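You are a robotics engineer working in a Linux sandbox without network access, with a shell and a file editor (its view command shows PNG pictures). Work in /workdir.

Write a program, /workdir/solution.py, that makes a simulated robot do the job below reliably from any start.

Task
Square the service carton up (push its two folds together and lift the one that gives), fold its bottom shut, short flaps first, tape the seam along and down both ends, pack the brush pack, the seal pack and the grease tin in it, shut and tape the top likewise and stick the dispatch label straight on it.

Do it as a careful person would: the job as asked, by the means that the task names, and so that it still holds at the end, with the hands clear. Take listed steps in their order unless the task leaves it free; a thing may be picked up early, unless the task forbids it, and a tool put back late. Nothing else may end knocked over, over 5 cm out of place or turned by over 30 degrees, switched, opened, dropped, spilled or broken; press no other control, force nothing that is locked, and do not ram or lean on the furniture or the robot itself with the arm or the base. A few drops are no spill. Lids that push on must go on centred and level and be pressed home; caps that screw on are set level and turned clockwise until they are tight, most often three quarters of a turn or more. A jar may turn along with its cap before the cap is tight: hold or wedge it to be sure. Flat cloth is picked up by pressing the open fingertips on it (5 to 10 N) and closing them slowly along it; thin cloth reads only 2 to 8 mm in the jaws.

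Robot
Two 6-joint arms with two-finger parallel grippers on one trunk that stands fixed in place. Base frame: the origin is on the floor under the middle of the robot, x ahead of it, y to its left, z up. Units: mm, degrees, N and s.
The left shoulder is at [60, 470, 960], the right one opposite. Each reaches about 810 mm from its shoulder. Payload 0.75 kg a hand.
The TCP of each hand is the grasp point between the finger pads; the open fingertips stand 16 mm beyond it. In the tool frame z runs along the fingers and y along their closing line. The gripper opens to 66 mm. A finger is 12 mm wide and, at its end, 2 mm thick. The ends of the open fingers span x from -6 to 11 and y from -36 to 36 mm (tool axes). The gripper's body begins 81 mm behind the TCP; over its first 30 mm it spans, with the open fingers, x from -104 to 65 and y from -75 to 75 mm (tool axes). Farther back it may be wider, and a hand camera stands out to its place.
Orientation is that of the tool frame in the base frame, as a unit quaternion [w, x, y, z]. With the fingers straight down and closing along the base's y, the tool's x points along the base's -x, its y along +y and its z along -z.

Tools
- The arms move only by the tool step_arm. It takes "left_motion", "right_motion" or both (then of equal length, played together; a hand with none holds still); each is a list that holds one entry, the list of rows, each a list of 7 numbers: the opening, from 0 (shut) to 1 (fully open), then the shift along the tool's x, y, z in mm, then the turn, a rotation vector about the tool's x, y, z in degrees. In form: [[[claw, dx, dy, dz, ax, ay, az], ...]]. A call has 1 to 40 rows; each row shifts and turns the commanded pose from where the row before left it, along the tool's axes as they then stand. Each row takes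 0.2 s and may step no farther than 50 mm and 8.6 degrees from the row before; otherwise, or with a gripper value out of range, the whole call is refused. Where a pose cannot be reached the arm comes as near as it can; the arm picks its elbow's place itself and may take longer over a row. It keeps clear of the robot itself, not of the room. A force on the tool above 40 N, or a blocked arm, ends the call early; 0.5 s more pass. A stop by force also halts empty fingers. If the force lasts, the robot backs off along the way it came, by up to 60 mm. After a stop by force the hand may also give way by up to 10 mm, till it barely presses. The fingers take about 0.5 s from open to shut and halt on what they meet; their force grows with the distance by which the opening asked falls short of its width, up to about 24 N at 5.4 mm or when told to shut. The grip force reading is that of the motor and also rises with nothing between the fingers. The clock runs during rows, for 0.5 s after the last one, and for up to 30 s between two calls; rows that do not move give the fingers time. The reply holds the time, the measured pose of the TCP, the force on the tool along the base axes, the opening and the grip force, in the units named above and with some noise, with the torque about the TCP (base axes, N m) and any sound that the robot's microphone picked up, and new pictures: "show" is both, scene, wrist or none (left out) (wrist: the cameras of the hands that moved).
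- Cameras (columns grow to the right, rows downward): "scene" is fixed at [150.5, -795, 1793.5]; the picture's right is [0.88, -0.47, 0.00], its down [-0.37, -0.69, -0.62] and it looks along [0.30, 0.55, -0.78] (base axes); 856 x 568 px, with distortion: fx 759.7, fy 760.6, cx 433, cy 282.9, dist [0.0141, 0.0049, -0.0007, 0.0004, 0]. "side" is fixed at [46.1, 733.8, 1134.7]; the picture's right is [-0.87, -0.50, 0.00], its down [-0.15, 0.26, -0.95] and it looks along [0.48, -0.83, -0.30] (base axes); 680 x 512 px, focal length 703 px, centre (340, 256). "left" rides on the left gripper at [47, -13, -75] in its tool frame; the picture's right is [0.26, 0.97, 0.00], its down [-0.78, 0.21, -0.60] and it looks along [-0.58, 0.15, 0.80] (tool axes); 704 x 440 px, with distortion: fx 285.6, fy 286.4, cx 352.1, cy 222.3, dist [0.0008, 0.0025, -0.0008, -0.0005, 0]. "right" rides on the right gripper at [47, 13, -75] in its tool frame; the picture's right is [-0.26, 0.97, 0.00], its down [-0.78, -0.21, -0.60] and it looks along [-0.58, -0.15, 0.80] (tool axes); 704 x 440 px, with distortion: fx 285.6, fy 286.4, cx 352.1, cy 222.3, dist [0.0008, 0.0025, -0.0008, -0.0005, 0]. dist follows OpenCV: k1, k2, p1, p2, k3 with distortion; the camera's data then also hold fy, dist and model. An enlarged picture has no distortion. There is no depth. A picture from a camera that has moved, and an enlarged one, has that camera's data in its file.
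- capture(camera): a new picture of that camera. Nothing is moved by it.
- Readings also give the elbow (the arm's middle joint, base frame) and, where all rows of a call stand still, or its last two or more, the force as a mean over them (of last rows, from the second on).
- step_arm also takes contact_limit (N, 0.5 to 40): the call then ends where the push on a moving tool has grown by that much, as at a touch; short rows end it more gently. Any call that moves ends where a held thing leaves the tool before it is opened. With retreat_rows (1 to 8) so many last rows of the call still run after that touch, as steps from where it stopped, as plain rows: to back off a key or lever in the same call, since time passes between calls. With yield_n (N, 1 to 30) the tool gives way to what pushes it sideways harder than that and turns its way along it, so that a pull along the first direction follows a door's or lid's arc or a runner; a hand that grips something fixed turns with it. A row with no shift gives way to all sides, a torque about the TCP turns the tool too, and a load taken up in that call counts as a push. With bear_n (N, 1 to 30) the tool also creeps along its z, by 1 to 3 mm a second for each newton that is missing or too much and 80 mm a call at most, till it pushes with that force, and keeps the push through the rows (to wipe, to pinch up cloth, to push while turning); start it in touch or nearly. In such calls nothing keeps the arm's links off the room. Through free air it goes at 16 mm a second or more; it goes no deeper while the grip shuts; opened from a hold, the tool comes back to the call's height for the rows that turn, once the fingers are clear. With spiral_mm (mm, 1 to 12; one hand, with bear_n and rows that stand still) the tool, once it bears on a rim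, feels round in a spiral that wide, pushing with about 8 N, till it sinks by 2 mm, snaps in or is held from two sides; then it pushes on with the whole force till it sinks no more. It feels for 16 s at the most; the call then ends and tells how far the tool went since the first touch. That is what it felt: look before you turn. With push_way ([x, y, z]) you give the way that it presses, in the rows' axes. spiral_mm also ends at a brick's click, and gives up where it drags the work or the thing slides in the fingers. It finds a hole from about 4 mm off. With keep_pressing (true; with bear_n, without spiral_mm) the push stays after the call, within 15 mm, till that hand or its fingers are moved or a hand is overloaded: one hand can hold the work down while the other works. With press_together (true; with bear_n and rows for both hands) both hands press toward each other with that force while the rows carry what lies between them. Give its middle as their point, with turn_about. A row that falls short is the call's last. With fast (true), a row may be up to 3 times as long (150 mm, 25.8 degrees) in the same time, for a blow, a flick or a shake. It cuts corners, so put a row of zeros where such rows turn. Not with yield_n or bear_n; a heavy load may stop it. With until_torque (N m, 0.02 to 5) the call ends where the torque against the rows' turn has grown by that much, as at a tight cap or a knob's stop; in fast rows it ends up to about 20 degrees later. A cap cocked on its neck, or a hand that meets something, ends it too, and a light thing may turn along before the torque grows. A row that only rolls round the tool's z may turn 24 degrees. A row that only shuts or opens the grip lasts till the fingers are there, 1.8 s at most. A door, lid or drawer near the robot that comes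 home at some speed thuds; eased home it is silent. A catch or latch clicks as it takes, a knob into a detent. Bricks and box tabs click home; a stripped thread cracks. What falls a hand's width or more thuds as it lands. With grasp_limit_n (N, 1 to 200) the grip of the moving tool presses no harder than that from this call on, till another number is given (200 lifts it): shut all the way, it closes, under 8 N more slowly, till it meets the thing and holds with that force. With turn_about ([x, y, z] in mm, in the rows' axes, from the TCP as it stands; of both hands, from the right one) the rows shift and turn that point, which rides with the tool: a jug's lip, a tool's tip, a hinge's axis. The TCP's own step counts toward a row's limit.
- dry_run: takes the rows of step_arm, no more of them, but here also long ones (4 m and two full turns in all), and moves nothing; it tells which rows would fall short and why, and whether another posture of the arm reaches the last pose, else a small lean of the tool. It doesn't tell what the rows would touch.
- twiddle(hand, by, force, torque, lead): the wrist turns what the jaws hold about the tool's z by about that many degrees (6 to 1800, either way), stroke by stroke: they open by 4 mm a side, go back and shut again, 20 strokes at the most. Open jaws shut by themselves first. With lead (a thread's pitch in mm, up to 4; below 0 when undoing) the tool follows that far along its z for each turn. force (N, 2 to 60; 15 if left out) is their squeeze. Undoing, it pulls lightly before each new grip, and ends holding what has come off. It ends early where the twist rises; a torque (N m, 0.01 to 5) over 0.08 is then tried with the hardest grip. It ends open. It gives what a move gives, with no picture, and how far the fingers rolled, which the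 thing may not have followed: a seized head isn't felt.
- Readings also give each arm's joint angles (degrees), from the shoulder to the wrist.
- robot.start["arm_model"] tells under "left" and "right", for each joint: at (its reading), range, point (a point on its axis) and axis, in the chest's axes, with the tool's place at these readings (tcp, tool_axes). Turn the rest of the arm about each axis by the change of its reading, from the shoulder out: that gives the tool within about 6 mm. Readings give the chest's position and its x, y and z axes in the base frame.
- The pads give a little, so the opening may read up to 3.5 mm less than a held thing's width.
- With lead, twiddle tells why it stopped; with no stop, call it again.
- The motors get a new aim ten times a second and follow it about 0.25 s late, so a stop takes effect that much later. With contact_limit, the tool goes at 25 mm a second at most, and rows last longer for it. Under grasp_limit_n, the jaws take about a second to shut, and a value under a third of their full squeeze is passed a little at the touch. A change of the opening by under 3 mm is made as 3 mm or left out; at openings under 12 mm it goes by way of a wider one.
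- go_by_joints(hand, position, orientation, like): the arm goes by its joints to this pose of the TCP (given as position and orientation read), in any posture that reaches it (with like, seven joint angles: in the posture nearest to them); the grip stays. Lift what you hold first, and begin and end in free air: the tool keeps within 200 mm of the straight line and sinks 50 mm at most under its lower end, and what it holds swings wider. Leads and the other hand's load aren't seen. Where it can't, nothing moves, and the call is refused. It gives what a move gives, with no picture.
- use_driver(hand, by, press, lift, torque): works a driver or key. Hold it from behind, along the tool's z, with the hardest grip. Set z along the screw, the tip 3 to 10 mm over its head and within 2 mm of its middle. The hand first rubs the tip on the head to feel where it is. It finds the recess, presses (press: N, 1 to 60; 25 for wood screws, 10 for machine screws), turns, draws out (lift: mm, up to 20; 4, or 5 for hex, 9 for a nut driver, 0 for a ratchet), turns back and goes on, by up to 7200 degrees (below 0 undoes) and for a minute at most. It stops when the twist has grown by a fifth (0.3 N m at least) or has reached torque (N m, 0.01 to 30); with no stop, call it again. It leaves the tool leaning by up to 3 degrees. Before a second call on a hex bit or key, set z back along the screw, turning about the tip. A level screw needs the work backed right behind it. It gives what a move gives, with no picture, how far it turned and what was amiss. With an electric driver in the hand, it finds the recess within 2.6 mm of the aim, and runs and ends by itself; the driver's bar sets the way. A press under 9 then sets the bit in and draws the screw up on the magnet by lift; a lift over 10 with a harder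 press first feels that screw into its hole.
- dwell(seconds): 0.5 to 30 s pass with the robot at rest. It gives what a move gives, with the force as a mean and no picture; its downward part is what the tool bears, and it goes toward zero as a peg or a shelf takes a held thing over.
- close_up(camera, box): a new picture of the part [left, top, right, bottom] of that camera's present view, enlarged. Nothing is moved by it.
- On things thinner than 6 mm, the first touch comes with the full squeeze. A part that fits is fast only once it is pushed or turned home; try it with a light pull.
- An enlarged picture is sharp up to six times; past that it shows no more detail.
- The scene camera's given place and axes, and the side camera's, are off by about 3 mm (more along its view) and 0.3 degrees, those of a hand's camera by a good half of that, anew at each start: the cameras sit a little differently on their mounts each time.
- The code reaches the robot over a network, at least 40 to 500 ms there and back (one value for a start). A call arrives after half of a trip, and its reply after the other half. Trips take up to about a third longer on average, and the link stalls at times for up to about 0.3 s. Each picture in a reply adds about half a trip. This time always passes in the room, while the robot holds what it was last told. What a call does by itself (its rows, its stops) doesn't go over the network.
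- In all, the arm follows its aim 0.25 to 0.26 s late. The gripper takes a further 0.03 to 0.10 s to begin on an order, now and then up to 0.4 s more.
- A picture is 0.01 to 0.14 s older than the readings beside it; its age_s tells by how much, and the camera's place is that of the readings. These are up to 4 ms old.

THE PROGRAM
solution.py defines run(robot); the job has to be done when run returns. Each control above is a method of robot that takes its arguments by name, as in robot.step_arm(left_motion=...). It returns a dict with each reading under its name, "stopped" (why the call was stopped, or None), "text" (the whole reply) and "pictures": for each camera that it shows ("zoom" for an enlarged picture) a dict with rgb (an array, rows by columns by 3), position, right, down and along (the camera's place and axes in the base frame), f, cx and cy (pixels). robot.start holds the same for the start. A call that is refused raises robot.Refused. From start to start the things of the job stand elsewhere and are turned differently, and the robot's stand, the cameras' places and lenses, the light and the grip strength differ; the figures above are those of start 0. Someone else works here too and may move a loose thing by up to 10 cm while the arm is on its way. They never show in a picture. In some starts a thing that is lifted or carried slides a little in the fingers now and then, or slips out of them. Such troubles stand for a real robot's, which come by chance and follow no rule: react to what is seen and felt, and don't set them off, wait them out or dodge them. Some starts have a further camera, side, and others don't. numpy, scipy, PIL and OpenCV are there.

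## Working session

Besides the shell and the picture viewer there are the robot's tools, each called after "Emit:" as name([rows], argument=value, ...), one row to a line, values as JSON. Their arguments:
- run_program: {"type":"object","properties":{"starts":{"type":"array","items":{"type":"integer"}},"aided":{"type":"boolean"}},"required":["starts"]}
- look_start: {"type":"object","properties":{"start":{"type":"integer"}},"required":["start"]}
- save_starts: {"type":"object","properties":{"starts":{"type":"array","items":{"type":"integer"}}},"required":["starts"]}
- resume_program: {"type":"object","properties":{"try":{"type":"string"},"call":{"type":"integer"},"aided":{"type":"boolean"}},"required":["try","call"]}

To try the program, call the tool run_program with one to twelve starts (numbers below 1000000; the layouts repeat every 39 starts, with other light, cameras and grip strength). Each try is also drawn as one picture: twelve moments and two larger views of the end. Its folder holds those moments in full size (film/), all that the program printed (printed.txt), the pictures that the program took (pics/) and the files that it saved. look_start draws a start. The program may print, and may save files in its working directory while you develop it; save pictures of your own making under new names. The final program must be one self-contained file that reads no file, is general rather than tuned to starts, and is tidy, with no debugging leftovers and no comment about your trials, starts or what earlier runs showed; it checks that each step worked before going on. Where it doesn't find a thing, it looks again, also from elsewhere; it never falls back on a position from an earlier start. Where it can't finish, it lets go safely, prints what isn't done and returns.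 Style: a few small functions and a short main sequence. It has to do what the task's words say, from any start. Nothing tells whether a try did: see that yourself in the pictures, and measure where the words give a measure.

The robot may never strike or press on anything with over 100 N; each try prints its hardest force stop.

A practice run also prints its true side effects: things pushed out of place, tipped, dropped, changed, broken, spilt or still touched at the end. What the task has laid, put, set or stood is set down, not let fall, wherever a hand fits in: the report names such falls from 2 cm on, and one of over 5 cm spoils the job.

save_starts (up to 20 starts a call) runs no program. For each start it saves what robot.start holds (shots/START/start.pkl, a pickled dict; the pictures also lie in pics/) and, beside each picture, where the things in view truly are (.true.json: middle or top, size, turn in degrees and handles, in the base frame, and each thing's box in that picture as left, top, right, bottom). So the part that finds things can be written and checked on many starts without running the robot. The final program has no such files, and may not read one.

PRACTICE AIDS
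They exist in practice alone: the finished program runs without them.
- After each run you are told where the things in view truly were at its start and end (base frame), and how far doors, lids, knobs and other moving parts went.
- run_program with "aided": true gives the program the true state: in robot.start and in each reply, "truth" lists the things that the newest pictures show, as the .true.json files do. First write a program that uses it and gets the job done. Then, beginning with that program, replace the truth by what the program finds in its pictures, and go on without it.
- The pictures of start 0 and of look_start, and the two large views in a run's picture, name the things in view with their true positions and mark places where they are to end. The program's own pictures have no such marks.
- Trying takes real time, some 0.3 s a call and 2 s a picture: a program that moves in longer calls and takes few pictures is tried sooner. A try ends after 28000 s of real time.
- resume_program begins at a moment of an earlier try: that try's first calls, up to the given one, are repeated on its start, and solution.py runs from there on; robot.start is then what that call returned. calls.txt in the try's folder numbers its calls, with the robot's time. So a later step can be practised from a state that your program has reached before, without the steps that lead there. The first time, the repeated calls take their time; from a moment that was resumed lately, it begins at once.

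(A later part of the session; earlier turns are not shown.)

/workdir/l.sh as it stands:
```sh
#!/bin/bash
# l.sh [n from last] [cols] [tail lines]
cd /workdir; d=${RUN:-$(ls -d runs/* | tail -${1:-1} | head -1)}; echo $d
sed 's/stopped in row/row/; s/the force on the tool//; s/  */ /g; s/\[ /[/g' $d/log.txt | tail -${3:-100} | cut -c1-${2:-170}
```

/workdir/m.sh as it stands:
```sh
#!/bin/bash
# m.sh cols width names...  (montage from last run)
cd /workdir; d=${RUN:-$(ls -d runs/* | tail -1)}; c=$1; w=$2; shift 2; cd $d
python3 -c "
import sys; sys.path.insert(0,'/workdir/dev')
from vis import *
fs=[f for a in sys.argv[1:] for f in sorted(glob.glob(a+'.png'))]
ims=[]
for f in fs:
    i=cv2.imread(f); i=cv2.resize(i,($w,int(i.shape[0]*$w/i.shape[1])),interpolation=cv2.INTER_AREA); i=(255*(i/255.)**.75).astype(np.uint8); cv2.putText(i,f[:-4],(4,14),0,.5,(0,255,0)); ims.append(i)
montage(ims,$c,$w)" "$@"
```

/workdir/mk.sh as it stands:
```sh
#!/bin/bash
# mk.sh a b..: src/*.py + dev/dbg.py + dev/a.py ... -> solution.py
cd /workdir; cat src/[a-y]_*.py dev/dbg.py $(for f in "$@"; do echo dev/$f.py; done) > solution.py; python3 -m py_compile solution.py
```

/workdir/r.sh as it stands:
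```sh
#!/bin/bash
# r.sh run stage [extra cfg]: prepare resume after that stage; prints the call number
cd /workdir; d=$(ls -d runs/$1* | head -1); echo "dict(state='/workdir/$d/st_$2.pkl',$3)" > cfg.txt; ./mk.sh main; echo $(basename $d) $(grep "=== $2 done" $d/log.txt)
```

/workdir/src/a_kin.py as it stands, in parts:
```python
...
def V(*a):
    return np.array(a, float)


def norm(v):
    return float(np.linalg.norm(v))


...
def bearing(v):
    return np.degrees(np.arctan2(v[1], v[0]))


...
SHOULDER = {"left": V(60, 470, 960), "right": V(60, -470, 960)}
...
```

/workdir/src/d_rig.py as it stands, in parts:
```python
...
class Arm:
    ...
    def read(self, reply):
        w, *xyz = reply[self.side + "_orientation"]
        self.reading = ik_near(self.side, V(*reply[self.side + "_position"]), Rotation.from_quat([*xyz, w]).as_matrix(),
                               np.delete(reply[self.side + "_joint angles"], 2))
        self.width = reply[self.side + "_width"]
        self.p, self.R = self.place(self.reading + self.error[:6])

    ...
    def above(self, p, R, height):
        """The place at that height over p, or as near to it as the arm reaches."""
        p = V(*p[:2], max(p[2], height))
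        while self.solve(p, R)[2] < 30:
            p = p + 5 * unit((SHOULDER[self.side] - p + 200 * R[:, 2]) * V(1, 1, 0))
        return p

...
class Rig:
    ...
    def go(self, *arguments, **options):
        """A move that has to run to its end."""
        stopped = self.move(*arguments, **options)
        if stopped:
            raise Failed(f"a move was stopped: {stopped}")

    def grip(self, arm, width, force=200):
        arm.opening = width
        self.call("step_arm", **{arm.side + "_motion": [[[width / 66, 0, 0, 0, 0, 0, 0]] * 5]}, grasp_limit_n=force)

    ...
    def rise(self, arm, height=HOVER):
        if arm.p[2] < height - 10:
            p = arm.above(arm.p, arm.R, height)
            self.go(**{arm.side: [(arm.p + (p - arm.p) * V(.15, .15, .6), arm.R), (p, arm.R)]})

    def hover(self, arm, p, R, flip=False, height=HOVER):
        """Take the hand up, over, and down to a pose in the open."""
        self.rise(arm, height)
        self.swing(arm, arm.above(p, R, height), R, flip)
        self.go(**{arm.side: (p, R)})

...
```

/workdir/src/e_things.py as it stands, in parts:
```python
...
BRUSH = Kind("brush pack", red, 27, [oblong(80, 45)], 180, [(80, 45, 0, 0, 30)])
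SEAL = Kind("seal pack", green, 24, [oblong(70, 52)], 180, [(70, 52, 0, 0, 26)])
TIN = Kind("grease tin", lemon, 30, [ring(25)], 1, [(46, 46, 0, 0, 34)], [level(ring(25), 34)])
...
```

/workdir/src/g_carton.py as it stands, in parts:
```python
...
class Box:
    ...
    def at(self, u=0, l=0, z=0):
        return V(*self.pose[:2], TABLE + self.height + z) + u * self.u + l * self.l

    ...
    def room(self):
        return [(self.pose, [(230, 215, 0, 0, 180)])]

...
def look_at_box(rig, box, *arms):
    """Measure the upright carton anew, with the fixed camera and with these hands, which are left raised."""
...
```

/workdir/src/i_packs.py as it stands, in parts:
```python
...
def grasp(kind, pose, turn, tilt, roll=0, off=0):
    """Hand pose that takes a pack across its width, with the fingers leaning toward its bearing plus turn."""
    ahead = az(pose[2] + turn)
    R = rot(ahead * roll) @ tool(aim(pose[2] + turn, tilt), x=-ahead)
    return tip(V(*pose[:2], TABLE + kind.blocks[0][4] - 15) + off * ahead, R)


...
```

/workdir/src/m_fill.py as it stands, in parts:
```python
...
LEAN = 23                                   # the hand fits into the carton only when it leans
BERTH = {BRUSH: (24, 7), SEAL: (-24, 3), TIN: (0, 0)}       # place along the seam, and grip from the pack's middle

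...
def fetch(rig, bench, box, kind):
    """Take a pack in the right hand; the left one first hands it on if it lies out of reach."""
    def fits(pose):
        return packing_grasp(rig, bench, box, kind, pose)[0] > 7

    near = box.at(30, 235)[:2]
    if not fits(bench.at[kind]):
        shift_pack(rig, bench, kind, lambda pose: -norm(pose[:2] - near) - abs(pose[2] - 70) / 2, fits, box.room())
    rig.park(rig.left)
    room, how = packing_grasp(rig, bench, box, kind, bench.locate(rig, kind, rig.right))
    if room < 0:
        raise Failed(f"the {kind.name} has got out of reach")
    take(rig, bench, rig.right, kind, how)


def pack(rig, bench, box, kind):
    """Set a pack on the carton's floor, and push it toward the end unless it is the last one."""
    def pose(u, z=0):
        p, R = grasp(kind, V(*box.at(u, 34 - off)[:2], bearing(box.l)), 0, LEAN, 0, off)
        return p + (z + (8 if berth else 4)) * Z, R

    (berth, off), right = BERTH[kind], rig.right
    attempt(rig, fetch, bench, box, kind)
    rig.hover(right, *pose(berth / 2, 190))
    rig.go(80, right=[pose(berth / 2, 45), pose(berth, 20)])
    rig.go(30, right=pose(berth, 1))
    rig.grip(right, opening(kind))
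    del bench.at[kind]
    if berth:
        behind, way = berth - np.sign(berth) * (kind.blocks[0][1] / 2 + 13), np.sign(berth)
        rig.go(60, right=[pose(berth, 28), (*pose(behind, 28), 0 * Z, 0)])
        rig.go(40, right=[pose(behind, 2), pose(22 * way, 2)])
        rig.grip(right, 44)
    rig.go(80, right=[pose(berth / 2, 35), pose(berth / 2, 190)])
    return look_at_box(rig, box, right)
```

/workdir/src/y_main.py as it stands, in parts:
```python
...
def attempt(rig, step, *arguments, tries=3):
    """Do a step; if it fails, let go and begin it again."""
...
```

```bash
cd /workdir && ./l.sh 1 220 70; ./m.sh 2 600 'spread_*' 'tin_*'
```

```text
runs/081_start1
 > Bench.locate brush pack [381. 98.6 30.6] true [378. 99. 30.] (8s)
#353 take:902 R[372 93 838] e[3 1 0] F[-6 -13 1] w64 b[378 99 755]y30t0 c[375, -54, 792] y-11 t90 W89 B90,90,90,90 T0,0,-28,.
#354 take:903 R[376 98 791] e[1 2 1] F[-4 -9 2] w64 b[378 99 755]y30t0 
#355 take:904 R[383 98 768] e[-1 -2 -3] F[-7 -16 2] w64 b[378 99 755]y30t0 
#357 take:906 R[382 96 810] e[-1 -4 -11] F[0 -2 -6] w44 b[377 95 798]y31t0 
#358 pack:1392 R[353 42 1052] e[-2 0 2] F[7 13 3] w44 b[349 40 1040]y31t0 c[375, -54, 792] y-11 t90 W89 B90,90,90,. T0,0,-28,-26
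#359 pack:1392 R[358 -101 1054] e[0 -2 4] F[7 8 2] w44 b[355 -104 1042]y79t2 c[375, -54, 792] y-11 t90 W89 B90,.,90,90 T0,0,-28,-26
#360 pack:1392 R[356 -98 971] e[-2 1 3] F[1 1 3] w44 b[353 -101 959]y80t1 
#361 pack:1393 R[348 -97 799] e[2 0 1] F[1 2 2] w44 b[345 -99 787]y79t1 c[375, -54, 792] y-11 t90 W89 B90,90,90,90 T0,.,-28,-26
#362 pack:1394 R[344 -99 778] e[-2 -2 -2] F[-2 -2 2] w44 b[341 -101 766]y80t1 
#364 pack:1399 R[385 -102 810] e[3 1 3] F[-6 -5 1] w0 b[343 -101 761]y80t6 c[375, -54, 792] y-11 t90 W89 B90,90,90,90 T.,0,-28,-26
#365 pack:1400 R[350 -97 781] e[1 0 0] F[7 5 -1] w0 b[317 -97 761]y81t6 c[349, -50, 792] y-10 t90 W89 B90,90,90,90 T0,0,-28,.
#367 pack:1402 R[359 -100 965] e[1 -1 -4] F[1 0 -4] w44 c[326, -46, 792] y-9 t90 W89 B.,90,90,90 T0,0,-28,-26
 > search [320. -122. 170. 91. 0. -32. -1. -28.] share 0.81 true [315. -122. 171.] c[326, -46, 792] y-9 t90 W89 B90,90,.,90 T0,0,-28,-26 
=== brush done call=375 t=1103
#376 shift_pack:926 R[132 -723 1054] e[0 1 -6] F[2 -6 4] w44 c[326, -46, 792] y-9 t90 W. B.,.,.,. T.,.,.,.
 > Bench.locate seal pack [435.5 399.2 39.5] true [433. 399. -142.] 
#384 take:902 L[431 396 839] e[-3 -2 2] F[2 0 3] w64 s[433 399 753]y-142t0 c[326, -46, 792] y-9 t90 W. B.,.,.,. T.,.,-28,.
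#385 take:903 L[434 399 787] e[0 2 -2] F[3 -1 3] w64 s[433 399 753]y-142t0 g[553 334 757]y23t0 
#386 take:904 L[434 397 767] e[0 -1 0] F[3 1 3] w64 s[433 399 753]y-142t0 g[553 334 757]y23t0 c[326, -46, 792] y-9 t90 W. B.,.,.,. T.,.,.,.
#388 take:906 L[434 397 817] e[0 -1 0] F[-2 -1 -4] w51 s[434 398 805]y-142t0 g[553 334 757]y23t0 c[326, -46, 792] y-9 t90 W. B.,.,.,. T.,.,-28,.
#389 shift_pack:936 L[434 397 864] e[1 0 -1] F[-1 0 -5] w51 s[435 399 852]y-141t0 
#390 shift_pack:936 L[332 127 864] e[2 3 -1] F[-5 7 -1] w51 s[331 129 852]y-121t1 c[326, -46, 792] y-9 t90 W89 B90,90,90,90 T0,0,-28,.
#391 shift_pack:936 L[328 121 798] e[-2 -2 1] F[1 -1 2] w51 s[328 123 785]y-121t0 
#392 set_down:912 L[332 125 767] e[2 1 -1] F[1 -2 2] w51 s[332 126 754]y-120t0 
#394 set_down:914 L[328 122 795] e[-2 -1 -2] F[-1 1 -4] w66 s[331 127 753]y-120t0 
#395 shift_pack:939 L[326 122 1048] e[-2 0 -2] F[-2 2 -4] w66 c[326, -46, 792] y-9 t90 W89 B90,90,90,. T0,0,-28,-26
#397 fetch:1377 L[122 726 1052] e[-1 2 -8] F[2 6 3] w66 c[326, -46, 792] y-9 t90 W. B.,.,.,. T.,.,.,.
 > Bench.locate seal pack [335. 126.2 59.6] true [331. 127. -120.] (10s)
#405 take:902 R[325 109 832] e[-1 -2 -1] F[-4 -11 1] w66 s[331 127 753]y-120t0 c[326, -46, 792] y-9 t90 W89 B90,90,90,90 T0,0,-28,.
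#406 take:903 R[332 117 787] e[2 0 0] F[-4 -9 2] w66 s[331 127 753]y-120t0 
#407 take:904 R[335 123 766] e[0 -2 -1] F[-6 -14 2] w66 s[331 127 753]y-120t0 
#409 take:906 R[331 122 805] e[-3 -3 -12] F[0 -1 -5] w51 s[329 123 792]y-120t1 
#410 pack:1392 R[313 79 1054] e[0 -1 4] F[1 -1 -5] w51 s[311 80 1041]y-120t0 c[326, -46, 792] y-9 t90 W89 B90,90,90,. T0,0,-28,-26
#411 pack:1392 R[336 -97 1054] e[-1 -2 4] F[5 8 2] w51 s[333 -96 1041]y-100t2 c[326, -46, 792] y-9 t90 W89 B.,90,90,90 T0,0,-28,-26
#412 pack:1392 R[335 -94 967] e[-2 1 2] F[1 1 3] w51 s[332 -93 954]y-100t1 
#413 pack:1393 R[351 -97 796] e[3 0 1] F[-5 -4 2] w51 b[294 -94 761]y81t6 s[348 -95 783]y-99t0 c[326, -46, 792] y-9 t90 W89 B90,90,90,90 T.,0,-28,-26
#414 pack:1394 R[352 -95 781] e[3 2 5] F[4 -1 9] w51 b[293 -93 761]y81t6 s[349 -94 768]y-100t1 c[324, -45, 792] y-9 t90 W89 B90,90,90,90 T.,0,-28,-26
#416 pack:1399 R[305 -93 795] e[-4 -2 -8] F[6 6 -4] w0 b[282 -92 762]y78t6 s[336 -91 759]y-106t5 c[319, -44, 792] y-9 t90 W89 B90,90,90,90 T0,.,-28,-26
#417 pack:1400 R[346 -95 780] e[0 2 4] F[-7 -6 4] w0 b[265 -90 762]y85t0 s[374 -90 760]y-89t0 c[315, -40, 792] y-9 t90 W89 B90,90,90,90 T.,-1,-28,-26
#419 pack:1402 R[336 -96 962] e[0 -1 -3] F[0 0 -5] w44 c[324, -41, 792] y-9 t90 W89 B.,90,90,90 T0,-1,-28,-26
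 > search [317. -117. 171. 91. 0. -31. -2. -28.] share 0.83 true [313.5 -117.5 171. ] c[324, -41, 792] y-9 t90 W89 B90,90,.,90 T0,-1,-28,-26 
=== seal done call=427 t=1233
#428 shift_pack:926 R[133 -722 1055] e[0 2 -6] F[2 -6 2] w44 c[324, -41, 792] y-9 t90 W. B.,.,.,. T.,.,.,.
 > Bench.locate grease tin [555.8 335.7 -0.3] true [553. 334. 23.] 
#434 take:902 L[557 335 1049] e[1 1 -1] F[-16 5 -7] w66 c[324, -41, 792] y-9 t90 W. B.,.,.,. T.,.,.,.
#435 take:902 L[557 332 846] e[1 -2 1] F[4 0 3] w66 g[553 334 757]y23t0 c[324, -41, 792] y-9 t90 W. B.,.,.,. T.,.,-28,.
#436 take:903 L[556 335 796] e[0 1 -1] F[4 0 3] w66 g[553 334 757]y23t0 
#437 take:904 L[557 334 775] e[1 0 0] F[2 0 2] w66 g[553 334 757]y23t0 
#439 take:906 L[554 333 818] e[-2 -1 -7] F[-1 0 -6] w49 g[552 333 802]y24t1 
#440 shift_pack:936 L[555 333 866] e[1 0 1] F[-2 1 -6] w49 g[553 333 849]y24t1 
#441 shift_pack:936 L[336 127 864] e[3 2 -1] F[6 -8 -3] w49 g[333 127 847]y84t2 c[324, -41, 792] y-9 t90 W89 B90,90,90,90 T0,-1,-28,.
#442 shift_pack:936 L[332 125 810] e[-1 0 5] F[1 -2 1] w49 g[330 124 793]y84t0 
#443 set_down:912 L[333 125 774] e[0 1 -2] F[-1 3 3] w49 g[330 125 757]y84t0 
#445 set_down:914 L[334 123 803] e[1 -1 -2] F[-1 2 -5] w65 g[330 125 757]y84t0 
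#446 shift_pack:939 L[332 124 1047] e[-1 1 -3] F[-3 4 -4] w65 c[324, -41, 792] y-9 t90 W89 B90,90,90,. T0,-1,-28,-26
#448 fetch:1377 L[118 724 1053] e[-6 0 -7] F[2 6 4] w65 c[324, -41, 792] y-9 t90 W. B.,.,.,. T.,.,.,.
 > Bench.locate grease tin [333.2 125. -0.2] true [330. 125. 84.] (11s)
#456 take:902 R[329 107 851] e[-1 2 10] F[1 2 3] w65 g[330 125 757]y84t0 c[324, -41, 792] y-9 t90 W89 B90,90,90,90 T0,-1,-28,.
#457 take:903 R[332 113 795] e[1 1 0] F[-5 -12 2] w65 g[330 125 757]y84t0 
#458 take:904 R[332 122 774] e[0 1 0] F[-5 -11 2] w65 g[330 125 757]y84t0 
#460 take:906 R[330 117 811] e[-2 -3 -13] F[0 0 -5] w49 g[328 119 794]y85t1 
#461 pack:1392 R[312 75 1053] e[2 -2 3] F[-1 0 -6] w49 g[309 76 1035]y85t1 c[324, -41, 792] y-9 t90 W89 B90,90,90,. T0,-1,-28,-26
#463 pack:1392 R[320 -87 972] e[-1 0 3] F[1 0 3] w49 g[317 -85 953]y87t1 c[324, -41, 792] y-9 t90 W89 B90,.,90,90 T0,-1,-28,-26
#464 pack:1393 R[326 -85 806] e[5 3 8] F[3 1 9] w50 b[277 -91 764]y85t17 s[397 -94 760]y-90t0 g[323 -83 790]y86t2 c[324, -41, 792] y-9 t90 W89 B90,90,90,90 T0,-1,-28,.
#465 pack:1394 R[327 -84 791] e[6 4 12] F[2 -4 22] w50 b[278 -91 765]y86t20 s[397 -94 760]y-90t0 g[325 -81 787]y92t6 
#467 pack:1402 R[314 -86 947] e[-7 2 -22] F[0 -1 -4] w65 c[312, -46, 792] y-8 t90 W89 B.,90,90,90 T0,-1,-28,-26
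 > search [306. -122. 172. 91. -1. -31. -2. -28.] share 0.86 true [303. -122. 172.] c[312, -46, 792] y-8 t90 W89 B90,90,.,90 T0,-1,-28,-26 
=== tin done call=475 t=1355
 snap tin c[312, -46, 792] y-8 t90 W89 B90,90,.,90 T0,-1,-28,-26
```

View /tmp/m.png

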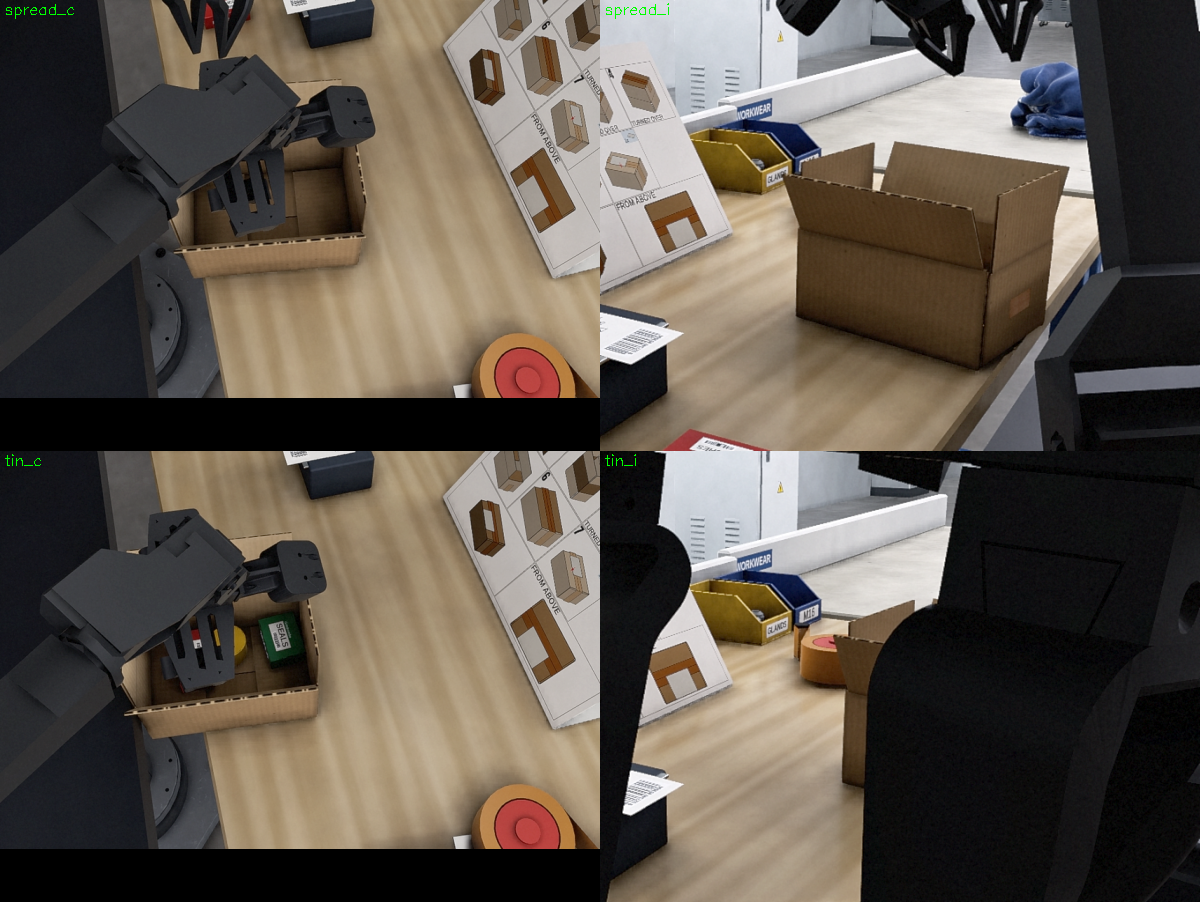

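```bash
cd /workdir && head -12 runs/081_start1/log.txt | sed 's/  */ /g' | cut -c1-190; grep "===" runs/081_start1/log.txt
```

```text
#299 spread_longs:1355 L[ 324 -42 1045] e[ 0 1 -5] F[-6 8 -4] w40 c[374, -56, 792] y-11 t90 W89 B90,90,90,90 T0,0,0,0
#302 spread_longs:1355 L[312 -52 954] e[-2 -2 6] F[ 2 -1 2] w40 
#305 spread_longs:1355 R[ 348 -204 949] e[-2 2 0] F[1 0 3] w40 
#306 both:1351 L[324 3 903] e[ 0 1 -3] F[ 0 3 11] w40 R[ 337 -259 906] e[-2 -1 0] F[-5 -9 18] w40 c[375, -56, 792] y-11 t90 W89 B90,90,90,90 T0,0,-50,-48
#308 both:1351 L[319 -22 953] e[-2 -1 0] F[ 0 2 -5] w40 R[ 342 -233 954] e[-1 2 1] F[-1 0 -6] w40 c[375, -54, 792] y-11 t90 W89 B90,90,90,90 T0,0,-28,-26
 > search [ 365. -130. 169. 91. -1. -31. -2. -28.] share 0.82 true [ 362. -130. 169.] c[375, -54, 792] y-11 t90 W89 B90,.,90,90 T0,0,-28,-26 
=== spread done call=319 t=975
 snap spread c[375, -54, 792] y-11 t90 W89 B90,.,90,90 T0,0,-28,-26
 > Bench.locate brush pack [379.6 275.2 0.7] true [376. 275. 1.] 
#331 take:902 L[ 378 275 1050] e[1 0 0] F[-6 4 -5] w64 c[375, -54, 792] y-11 t90 W. B.,.,.,. T0,.,-28,.
#332 take:902 L[379 273 841] e[ 1 -2 0] F[ 1 -2 3] w64 b[376 275 755]y1t0 c[375, -54, 792] y-11 t90 W89 B90,90,90,. T0,0,-28,.
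#333 take:903 L[378 276 794] e[1 1 1] F[ 1 -1 3] w64 b[376 275 755]y1t0 s[433 399 753]y-142t0 c[375, -54, 792] y-11 t90 W89 B90,90,90,90 T0,0,-28,.
=== spread done call=319 t=975
=== brush done call=375 t=1103
=== seal done call=427 t=1233
=== tin done call=475 t=1355
```

```bash
cd /workdir && python3 - <<'E'
s=open('/workdir/src/m_fill.py').read()
s=s.replace("BERTH = {BRUSH: (24, 7), SEAL: (-24, 3), TIN: (0, 0)}       # place along the seam, and grip from the pack's middle","BERTH = {BRUSH: (1, 10), SEAL: (-1, 6), TIN: (0, 0)}        # which end it goes to, and the grip from the pack's middle")
s=s[:s.index('def pack(')]+'''def pack(rig, bench, box, kind):
    """Set a pack on the carton's floor; to get to an end, the hand has to lean that way too."""
    def pose(k, z):
        p, R = grasp(kind, V(*box.at(57 * end * k, 35 - off)[:2], bearing(box.l)), 0, LEAN, 20 * end, off)
        return p + (z + (16 if end else 5)) * Z, R

    (end, off), right = BERTH[kind], rig.right
    attempt(rig, fetch, bench, box, kind)
    rig.hover(right, *pose(.6, 190))
    rig.go(80, right=[pose(.6, 50), pose(1, 20)])
    rig.go(30, right=pose(1, 0))
    rig.grip(right, kind.blocks[0][1] + 11)
    del bench.at[kind]
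    rig.go(60, right=[pose(.85, 25), pose(.6, 50), pose(.6, 190)])
    return look_at_box(rig, box, right)
'''
open('/workdir/src/m_fill.py','w').write(s)
E
./r.sh 081 spread "stop='longs2',snap=('tin','longs2')"
```

```text
081_start1 === spread done call=319 t=975
```

Emit:
resume_program(try="081_start1", call=319, aided=true)

```text
start 1: the program ran to its end; ended at 1185 s after 83 calls; force stops 0; side effects: sk seals is still touched; picture: runs/082_start1/film.png
truly, at the start (base frame, mm): service carton middle [435.0, -66.0, 742.0], turned -100.0 degrees; brush pack middle [335.0, 120.0, 755.0], turned 16.0 degrees; service carton inside top [391.0, -59.0, 818.0], turned -100.0 degrees; seal pack middle [433.0, 399.0, 753.0], turned -142.0 degrees; grease tin middle [553.0, 334.0, 757.0], turned 23.0 degrees; dispatch label middle [525.0, 218.0, 815.0], turned -91.0 degrees; label feeder middle [551.0, 217.0, 777.0], turned -91.0 degrees; service carton front bottom flap middle [348.0, -51.0, 742.0], turned to 0.0 degrees (shut 90.0, open 0.0); service carton back bottom flap middle [322.0, -199.0, 751.0], turned to 0.0 degrees (shut 90.0, open 0.0); service carton left bottom flap middle [358.0, -17.0, 748.0], turned to 0.0 degrees (shut 90.0, open 0.0); service carton back wall middle [410.0, -214.0, 751.0], turned to 178.0 degrees (shut 90.0, open 0.0); service carton left wall middle [441.0, -32.0, 748.0], turned to 2.0 degrees (shut 90.0, open 0.0); service carton right bottom flap middle [320.0, -234.0, 744.0], turned to -0.0 degrees (shut 90.0, open 0.0); service carton right wall middle [404.0, -249.0, 744.0], turned to 2.0 degrees (shut 90.0, open 0.0); service carton front top flap middle [523.0, -81.0, 742.0], turned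 to 0.0 degrees (shut 90.0, open 0.0); service carton left top flap middle [525.0, -46.0, 748.0], turned to 0.0 degrees (shut 90.0, open 0.0)
truly, at the end (base frame, mm): service carton middle [375.0, -54.0, 792.0], turned -11.0 degrees; brush pack middle [306.0, -95.0, 762.0], turned 80.0 degrees; service carton inside top [360.0, -130.0, 748.0], turned -11.0 degrees; seal pack middle [378.0, 96.0, 795.0], turned -150.0 degrees; grease tin middle [553.0, 334.0, 757.0], turned 23.0 degrees; dispatch label middle [525.0, 218.0, 815.0], turned -91.0 degrees; service carton front top flap middle [378.0, -37.0, 877.0], turned to -27.7 degrees (shut 90.0, open 0.0); service carton front bottom flap middle [368.0, -92.0, 742.0], turned to 90.2 degrees (shut 90.0, open 0.0); label feeder middle [551.0, 217.0, 777.0], turned -91.0 degrees; service carton left bottom flap middle [289.0, -116.0, 746.0], turned to 89.9 degrees (shut 90.0, open 0.0); service carton left wall middle [252.0, -110.0, 792.0], turned to 89.0 degrees (shut 90.0, open 0.0); service carton left top flap middle [252.0, -110.0, 877.0], turned to 0.4 degrees (shut 90.0, open 0.0); service carton right bottom flap middle [434.0, -144.0, 746.0], turned to 89.9 degrees (shut 90.0, open 0.0); service carton right wall middle [472.0, -151.0, 792.0], turned to 89.0 degrees (shut 90.0, open 0.0); service carton right top flap middle [472.0, -151.0, 877.0], turned to 0.0 degrees (shut 90.0, open 0.0); service carton back bottom flap middle [356.0, -168.0, 742.0], turned to 90.2 degrees (shut 90.0, open 0.0)
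truly, parts that move: service carton front bottom flap turns from 90 (shut) to 0 (open) degrees: 0 at the start, 0 to 90.3 on the way, 90.2 at the end; service carton back bottom flap turns from 90 (shut) to 0 (open) degrees: 0 at the start, 0 to 90.2 on the way, 90.2 at the end; service carton left bottom flap turns from 90 (shut) to 0 (open) degrees: 0 at the start, 0 to 89.9 on the way, 89.9 at the end; service carton back wall turns from 90 (shut) to 0 (open) degrees: 178 at the start, 91 to 178 on the way, 91 at the end; service carton left wall turns from 90 (shut) to 0 (open) degrees: 2 at the start, 2 to 89 on the way, 89 at the end; service carton right bottom flap turns from 90 (shut) to 0 (open) degrees: -0 at the start, -0 to 89.9 on the way, 89.9 at the end; service carton right wall turns from 90 (shut) to 0 (open) degrees: 2 at the start, 2 to 89 on the way, 89 at the end; service carton front top flap turns from 90 (shut) to 0 (open) degrees: 0 at the start, -52.3 to 0 on the way, -27.7 at the end
EXC Failed('the right arm cannot reach [378.  88. 953.]')
```

```bash
cd /workdir && ./l.sh 1 220 170 | grep -v "take:\|shift_pack\|set_down\|fetch:\|locate"; ./m.sh 2 600 'tin_c' 'longs2_c'
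```

```text
runs/082_start1
#354 pack:1392 R[360 50 1052] e[1 -2 2] F[2 4 -3] w44 b[353 44 1038]y61t0 c[375, -54, 792] y-11 t90 W89 B90,90,90,. T0,0,-28,-26
#355 pack:1392 R[341 -96 1054] e[-1 -1 4] F[7 7 2] w44 b[331 -102 1040]y80t20 c[375, -54, 792] y-11 t90 W89 B90,.,90,90 T0,0,-28,-26
#356 pack:1392 R[340 -95 979] e[-2 0 3] F[2 0 2] w44 b[331 -101 965]y80t20 
#357 pack:1393 R[320 -89 806] e[1 2 1] F[2 2 3] w44 b[311 -95 792]y79t20 c[375, -54, 792] y-11 t90 W89 B90,90,90,90 T0,.,-28,-26
#358 pack:1394 R[319 -91 786] e[-1 0 0] F[2 2 2] w44 b[310 -96 772]y80t20 
#360 pack:1397 R[344 -96 973] e[2 -1 -2] F[0 0 -5] w56 c[375, -54, 792] y-11 t90 W89 B90,.,90,90 T0,0,-28,-26
 > search [365. -130. 169. 91. -1. -31. -1. -28.] share 0.86 true [362. -130. 169.] c[375, -54, 792] y-11 t90 W89 B90,.,90,90 T0,0,-28,-26 
=== brush done call=368 t=1099
EXC Failed('the right arm cannot reach [378. 88. 953.]') [('stages', 1532), ('seal', 1549), ('pack', 1392), ('hover', 468), ('rise', 464), ('go', 422), ('_move', 1449), ('move', 411), ('row', 354)]Traceback (most recent call last):
  File "<string>", line 8, in <module>
    montage(ims,2,600)
    ~~~~~~~^^^^^^^^^^^
  File "/workdir/dev/vis.py", line 37, in montage
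    w=w or ims[0].shape[1]; h=max(int(i.shape[0]*w/i.shape[1]) for i in ims)
                              ~~~^^^^^^^^^^^^^^^^^^^^^^^^^^^^^^^^^^^^^^^^^^^
ValueError: max() iterable argument is empty
```

```bash
cd /workdir && python3 - <<'E'
s=open('/workdir/src/d_rig.py').read()
s=s.replace('''            p = arm.above(arm.p, arm.R, height)
            self.go(**{arm.side: [(arm.p + (p - arm.p) * V(.15, .15, .6), arm.R), (p, arm.R)]})
''','''            self.go(**{arm.side: [(arm.above(arm.p, arm.R, z), arm.R) for z in np.linspace(arm.p[2], height, 4)[1:]]})
''')
open('/workdir/src/d_rig.py','w').write(s)
s=open('/workdir/src/m_fill.py').read()
s=s.replace('''    near = box.at(30, 235)[:2]
''','').replace("-norm(pose[:2] - near) - abs","-norm(pose[:2] - SHOULDER[\"right\"][:2]) - abs")
open('/workdir/src/m_fill.py','w').write(s)
s=open('/workdir/src/g_carton.py').read()
s=s.replace("(230, 215, 0, 0, 180)","(240, 240, 0, 0, 180)")
open('/workdir/src/g_carton.py','w').write(s)
E
./r.sh 082 brush "stop='longs2',snap=('tin','longs2')"
```

```text
082_start1 === brush done call=368 t=1099
```

Emit:
resume_program(try="082_start1", call=368, aided=true)

```text
start 1: the program ran to its end; ended at 1695 s after 188 calls; force stops 0; side effects: sk carton back top is still touched; sk carton front top is still touched; picture: runs/083_start1/film.png
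truly, at the start (base frame, mm): service carton middle [435.0, -66.0, 742.0], turned -100.0 degrees; brush pack middle [335.0, 120.0, 755.0], turned 16.0 degrees; service carton inside top [391.0, -59.0, 818.0], turned -100.0 degrees; seal pack middle [433.0, 399.0, 753.0], turned -142.0 degrees; grease tin middle [553.0, 334.0, 757.0], turned 23.0 degrees; dispatch label middle [525.0, 218.0, 815.0], turned -91.0 degrees; label feeder middle [551.0, 217.0, 777.0], turned -91.0 degrees; service carton front bottom flap middle [348.0, -51.0, 742.0], turned to 0.0 degrees (shut 90.0, open 0.0); service carton back bottom flap middle [322.0, -199.0, 751.0], turned to 0.0 degrees (shut 90.0, open 0.0); service carton left bottom flap middle [358.0, -17.0, 748.0], turned to 0.0 degrees (shut 90.0, open 0.0); service carton back wall middle [410.0, -214.0, 751.0], turned to 178.0 degrees (shut 90.0, open 0.0); service carton left wall middle [441.0, -32.0, 748.0], turned to 2.0 degrees (shut 90.0, open 0.0); service carton right bottom flap middle [320.0, -234.0, 744.0], turned to -0.0 degrees (shut 90.0, open 0.0); service carton right wall middle [404.0, -249.0, 744.0], turned to 2.0 degrees (shut 90.0, open 0.0); service carton front top flap middle [523.0, -81.0, 742.0], turned to 0.0 degrees (shut 90.0, open 0.0); service carton left top flap middle [525.0, -46.0, 748.0], turned to 0.0 degrees (shut 90.0, open 0.0)
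truly, at the end (base frame, mm): service carton middle [403.0, -53.0, 792.0], turned -7.0 degrees; dispatch label middle [525.0, 218.0, 815.0], turned -91.0 degrees; service carton left top flap middle [322.0, -120.0, 839.0], turned to 90.1 degrees (shut 90.0, open 0.0); service carton back top flap middle [392.0, -168.0, 843.0], turned to 90.3 degrees (shut 90.0, open 0.0); service carton front top flap middle [399.0, -91.0, 843.0], turned to 90.3 degrees (shut 90.0, open 0.0); service carton left wall middle [284.0, -116.0, 792.0], turned to 89.0 degrees (shut 90.0, open 0.0); service carton back wall middle [388.0, -206.0, 792.0], turned to 91.0 degrees (shut 90.0, open 0.0); service carton right top flap middle [468.0, -138.0, 839.0], turned to 90.0 degrees (shut 90.0, open 0.0); service carton back bottom flap middle [392.0, -168.0, 742.0], turned to 90.0 degrees (shut 90.0, open 0.0); service carton front bottom flap middle [399.0, -91.0, 742.0], turned to 90.0 degrees (shut 90.0, open 0.0); service carton right bottom flap middle [468.0, -138.0, 745.0], turned to 89.7 degrees (shut 90.0, open 0.0); service carton right wall middle [506.0, -142.0, 792.0], turned to 89.0 degrees (shut 90.0, open 0.0); carton leaflet middle [806.0, -110.0, 873.0], turned -92.0 degrees; red tape gun middle [556.0, -437.0, 769.0], turned -9.0 degrees; label feeder middle [551.0, 217.0, 777.0], turned -91.0 degrees
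truly, parts that move: service carton front bottom flap turns from 90 (shut) to 0 (open) degrees: 0 at the start, 0 to 90.2 on the way, 90 at the end; service carton back bottom flap turns from 90 (shut) to 0 (open) degrees: 0 at the start, 0 to 90.2 on the way, 90 at the end; service carton left bottom flap turns from 90 (shut) to 0 (open) degrees: 0 at the start, 0 to 89.9 on the way, 89.7 at the end; service carton back wall turns from 90 (shut) to 0 (open) degrees: 178 at the start, 91 to 178 on the way, 91 at the end; service carton left wall turns from 90 (shut) to 0 (open) degrees: 2 at the start, 2 to 89 on the way, 89 at the end; service carton right bottom flap turns from 90 (shut) to 0 (open) degrees: -0 at the start, -0 to 89.9 on the way, 89.7 at the end; service carton right wall turns from 90 (shut) to 0 (open) degrees: 2 at the start, 2 to 89 on the way, 89 at the end; service carton front top flap turns from 90 (shut) to 0 (open) degrees: 0 at the start, -28 to 90.4 on the way, 90.3 at the end
```

```bash
cd /workdir && ./l.sh 1 220 170 | grep -v "take:\|shift_pack\|set_down\|fetch:\|locate"; ./m.sh 2 600 'tin_c' 'longs2_c'
```

```text
runs/083_start1
#403 pack:1390 R[310 78 1052] e[-2 1 2] F[0 0 -5] w51 s[306 76 1039]y-121t1 c[375, -54, 792] y-11 t90 W89 B90,.,90,. T0,0,-28,-26
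#404 pack:1390 R[399 -108 1054] e[0 -3 4] F[6 8 2] w51 s[401 -111 1041]y-101t20 c[375, -54, 792] y-11 t90 W89 B.,90,90,90 T0,0,-28,-26
#405 pack:1390 R[397 -104 974] e[-2 1 3] F[2 2 3] w51 s[399 -107 961]y-100t20 
#406 pack:1391 R[424 -109 802] e[2 1 1] F[-5 -5 2] w51 b[306 -95 762]y80t0 s[426 -111 790]y-101t20 c[375, -54, 792] y-11 t90 W89 B90,90,90,90 T.,0,-28,-26
#407 pack:1392 R[421 -110 781] e[0 -1 -1] F[2 1 3] w51 b[306 -95 762]y80t0 s[423 -113 768]y-100t20 
#409 pack:1395 R[397 -103 970] e[-2 2 -1] F[-1 -1 -4] w63 c[375, -54, 792] y-11 t90 W89 B.,90,90,90 T0,0,-28,-26
 > search [365. -130. 169. 90. -2. -31. -2. -29.] share 0.87 true [362. -130. 169.] c[375, -54, 792] y-11 t90 W89 B90,.,90,90 T0,0,-28,-26 
=== seal done call=417 t=1222
#452 pack:1390 R[285 75 1052] e[-4 -1 2] F[0 0 -5] w49 g[285 76 1034]y113t1 c[375, -54, 792] y-11 t90 W89 B90,.,90,90 T0,0,-28,-26
#453 pack:1390 R[373 -103 1053] e[2 -3 3] F[7 8 2] w49 g[370 -99 1035]y152t2 c[375, -54, 792] y-11 t90 W89 B90,90,90,. T0,0,-28,-26
#454 pack:1390 R[369 -99 972] e[-1 1 3] F[2 0 3] w49 g[367 -96 954]y153t1 c[375, -54, 792] y-11 t90 W89 B90,.,90,90 T0,0,-28,-26
#455 pack:1391 R[369 -98 799] e[-1 1 0] F[1 1 3] w49 b[306 -95 762]y80t0 s[427 -114 760]y-100t0 g[367 -95 781]y153t1 c[375, -54, 792] y-11 t90 W89 B90,90,90,90 T0,0,-28,.
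#456 pack:1392 R[373 -101 780] e[3 -2 1] F[2 2 2] w49 b[306 -95 762]y80t0 s[427 -114 760]y-100t0 g[371 -98 762]y152t1 
#458 pack:1395 R[368 -98 969] e[-2 2 -1] F[0 0 -5] w57 c[375, -54, 792] y-11 t90 W89 B90,.,90,90 T0,0,-28,-26
 > search [365. -130. 170. 90. -1. -31. -1. -28.] share 0.85 true [362. -130. 169.] c[375, -54, 792] y-11 t90 W89 B90,.,90,90 T0,0,-28,-26 
=== tin done call=466 t=1347
 snap tin c[375, -54, 792] y-11 t90 W89 B90,.,90,90 T0,0,-28,-26
#471 fold_short:1159 R[482 -127 1050] e[-1 2 0] F[-6 -8 -3] w0 c[375, -54, 792] y-11 t90 W89 B.,90,90,90 T0,0,-28,-26
#472 fold_short:1159 R[483 -130 957] e[0 -1 -1] F[1 2 3] w0 
#473 fold_short:1160 R[425 -131 820] e[-6 -5 -13] F[2 2 5] w0 c[396, -58, 792] y-9 t90 W89 B90,90,90,90 T.,112,-28,-26
#475 fold_short:1162 R[431 -125 944] e[1 0 -3] F[0 1 -4] w0 c[405, -54, 792] y-7 t90 W89 B.,90,90,90 T0,67,-28,-26
 > search [400. -131. 173. 90. -1. -32. 70. -28.] share 0.75 true [397. -130.5 173. ] c[405, -54, 792] y-7 t90 W89 B90,.,90,90 T0,67,-28,-26 
#485 fold_short:1159 R[290 -96 957] e[2 -1 -1] F[2 1 3] w0 
#486 fold_short:1160 R[332 -110 824] e[-6 -4 -9] F[3 2 6] w0 c[405, -54, 792] y-7 t90 W89 B90,90,90,90 T130,67,-28,-26
#488 fold_short:1162 R[337 -107 947] e[-2 -1 0] F[0 0 -4] w0 c[401, -52, 792] y-8 t90 W89 B90,.,90,90 T81,67,-28,-26
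 > search [394. -128. 172. 90. 82. -31. 63. -29.] share 0.82 true [391.5 -128.5 172. ] c[401, -52, 792] y-8 t90 W89 B90,.,90,90 T81,67,-28,-26 
#497 fold_short:1159 R[462 -115 1050] e[-1 2 0] F[-5 -8 -3] w0 c[401, -52, 792] y-8 t90 W89 B.,90,90,90 T81,67,-28,-26
#498 fold_short:1159 R[465 -118 913] e[1 -1 0] F[1 3 2] w0 
#499 fold_short:1160 R[453 -127 818] e[-7 -5 -15] F[0 1 5] w0 c[401, -52, 792] y-8 t90 W89 B90,90,90,90 T81,128,-28,-26
#501 fold_short:1162 R[459 -123 942] e[0 -2 -5] F[0 0 -4] w0 c[408, -51, 792] y-7 t90 W89 B.,90,90,90 T81,78,-28,-26
 > search [401. -129. 172. 91. 80. -31. 72. -28.] share 0.79 true [400. -127.5 173. ] c[408, -51, 792] y-7 t90 W89 B90,.,90,90 T81,78,-28,-26 
=== shorts2 done call=509 t=1534
#511 crease_long:1199 L[351 -12 938] e[-1 -1 1] F[2 -1 2] w40 
#513 crease_long:1202 R[397 -169 901] e[1 1 0] F[1 2 3] w66 c[408, -51, 792] y-7 t90 W89 B90,90,.,90 T81,78,-28,-26
#514 crease_long:1203 R[392 -171 827] e[-4 -2 -7] F[0 2 5] w66 c[408, -51, 792] y-7 t90 W89 B90,90,90,90 T112,98,-28,-26
#515 crease_long:1204 L[353 -10 922] e[2 1 4] F[-2 2 4] w40 
#516 arc:1196 L[349 -100 921] e[9 -2 7] F[-2 3 16] w39 c[409, -65, 792] y-4 t90 W89 B90,90,90,90 T116,89,30,-26
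#517 crease_long:1207 R[396 -171 988] e[0 -2 -2] F[0 -1 -5] w40 c[409, -65, 792] y-4 t90 W89 B90,.,90,90 T86,83,30,-26
#518 arc:1196 L[340 -120 855] e[4 2 -13] F[-7 10 10] w40 c[407, -48, 792] y-7 t90 W89 B90,90,90,90 T90,90,90,-26
#520 crease_long:1210 L[344 -100 945] e[5 1 -6] F[-1 0 -4] w40 c[407, -47, 792] y-7 t90 W89 B90,.,90,90 T88,86,53,-26
 > search [401. -125. 173. 91. 88. 52. 85. -27.] share 0.85 true [399. -123.5 173. ] c[407, -47, 792] y-7 t90 W89 B90,.,90,90 T88,86,53,-26 
#533 crease_long:1199 R[390 -230 939] e[2 0 0] F[2 1 2] w40 c[407, -47, 792] y-7 t90 W89 B90,90,.,90 T88,86,53,-26
#534 crease_long:1204 R[387 -229 923] e[-1 1 1] F[1 1 4] w40 
#535 arc:1196 R[399 -144 918] e[0 3 5] F[-2 0 16] w40 c[410, -35, 792] y-7 t90 W89 B90,.,90,90 T88,86,53,32
#536 arc:1196 R[397 -123 858] e[-4 -1 -10] F[-2 0 7] w40 c[403, -52, 792] y-6 t90 W89 B90,.,90,90 T90,90,53,87
#538 crease_long:1210 R[398 -144 950] e[-1 0 -1] F[1 0 -4] w40 c[403, -53, 792] y-7 t90 W89 B.,90,90,90 T88,88,53,52
 > search [399. -132. 173. 91. 92. 50. 91. 55.] share 0.82 true [395.5 -129.5 173. ] c[403, -53, 792] y-7 t90 W89 B90,.,90,90 T88,88,53,52 
#548 press_longs:1221 R[469 -143 1048] e[1 0 -2] F[-11 -9 -7] w66 c[403, -53, 792] y-7 t90 W89 B90,90,90,. T88,88,53,52
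#549 press_longs:1221 R[473 -140 924] e[1 1 0] F[1 1 4] w66 c[403, -53, 792] y-7 t90 W89 B.,90,90,90 T88,88,53,52
#550 press_longs:1222 R[469 -143 859] e[-3 -3 -5] F[3 1 25] w41 c[403, -53, 792] y-7 t90 W89 B90,90,90,90 T90,90,90,90
#552 press_longs:1224 L[356 -124 881] e[3 1 1] F[0 -4 3] w66 c[403, -53, 792] y-7 t90 W89 B90,90,.,90 T90,90,90,90
#553 press_longs:1225 L[353 -125 862] e[0 0 -3] F[4 -12 22] w66 c[403, -53, 792] y-7 t90 W89 B90,90,.,90 T91,91,90,90
#554 press_longs:1226 R[472 -140 968] e[0 0 -6] F[1 -1 -4] w39 c[403, -53, 792] y-7 t90 W89 B90,90,90,90 T90,90,90,90
=== longs2 done call=554 t=1694
 snap longs2 c[403, -53, 792] y-7 t90 W89 B90,90,90,90 T90,90,90,90
```

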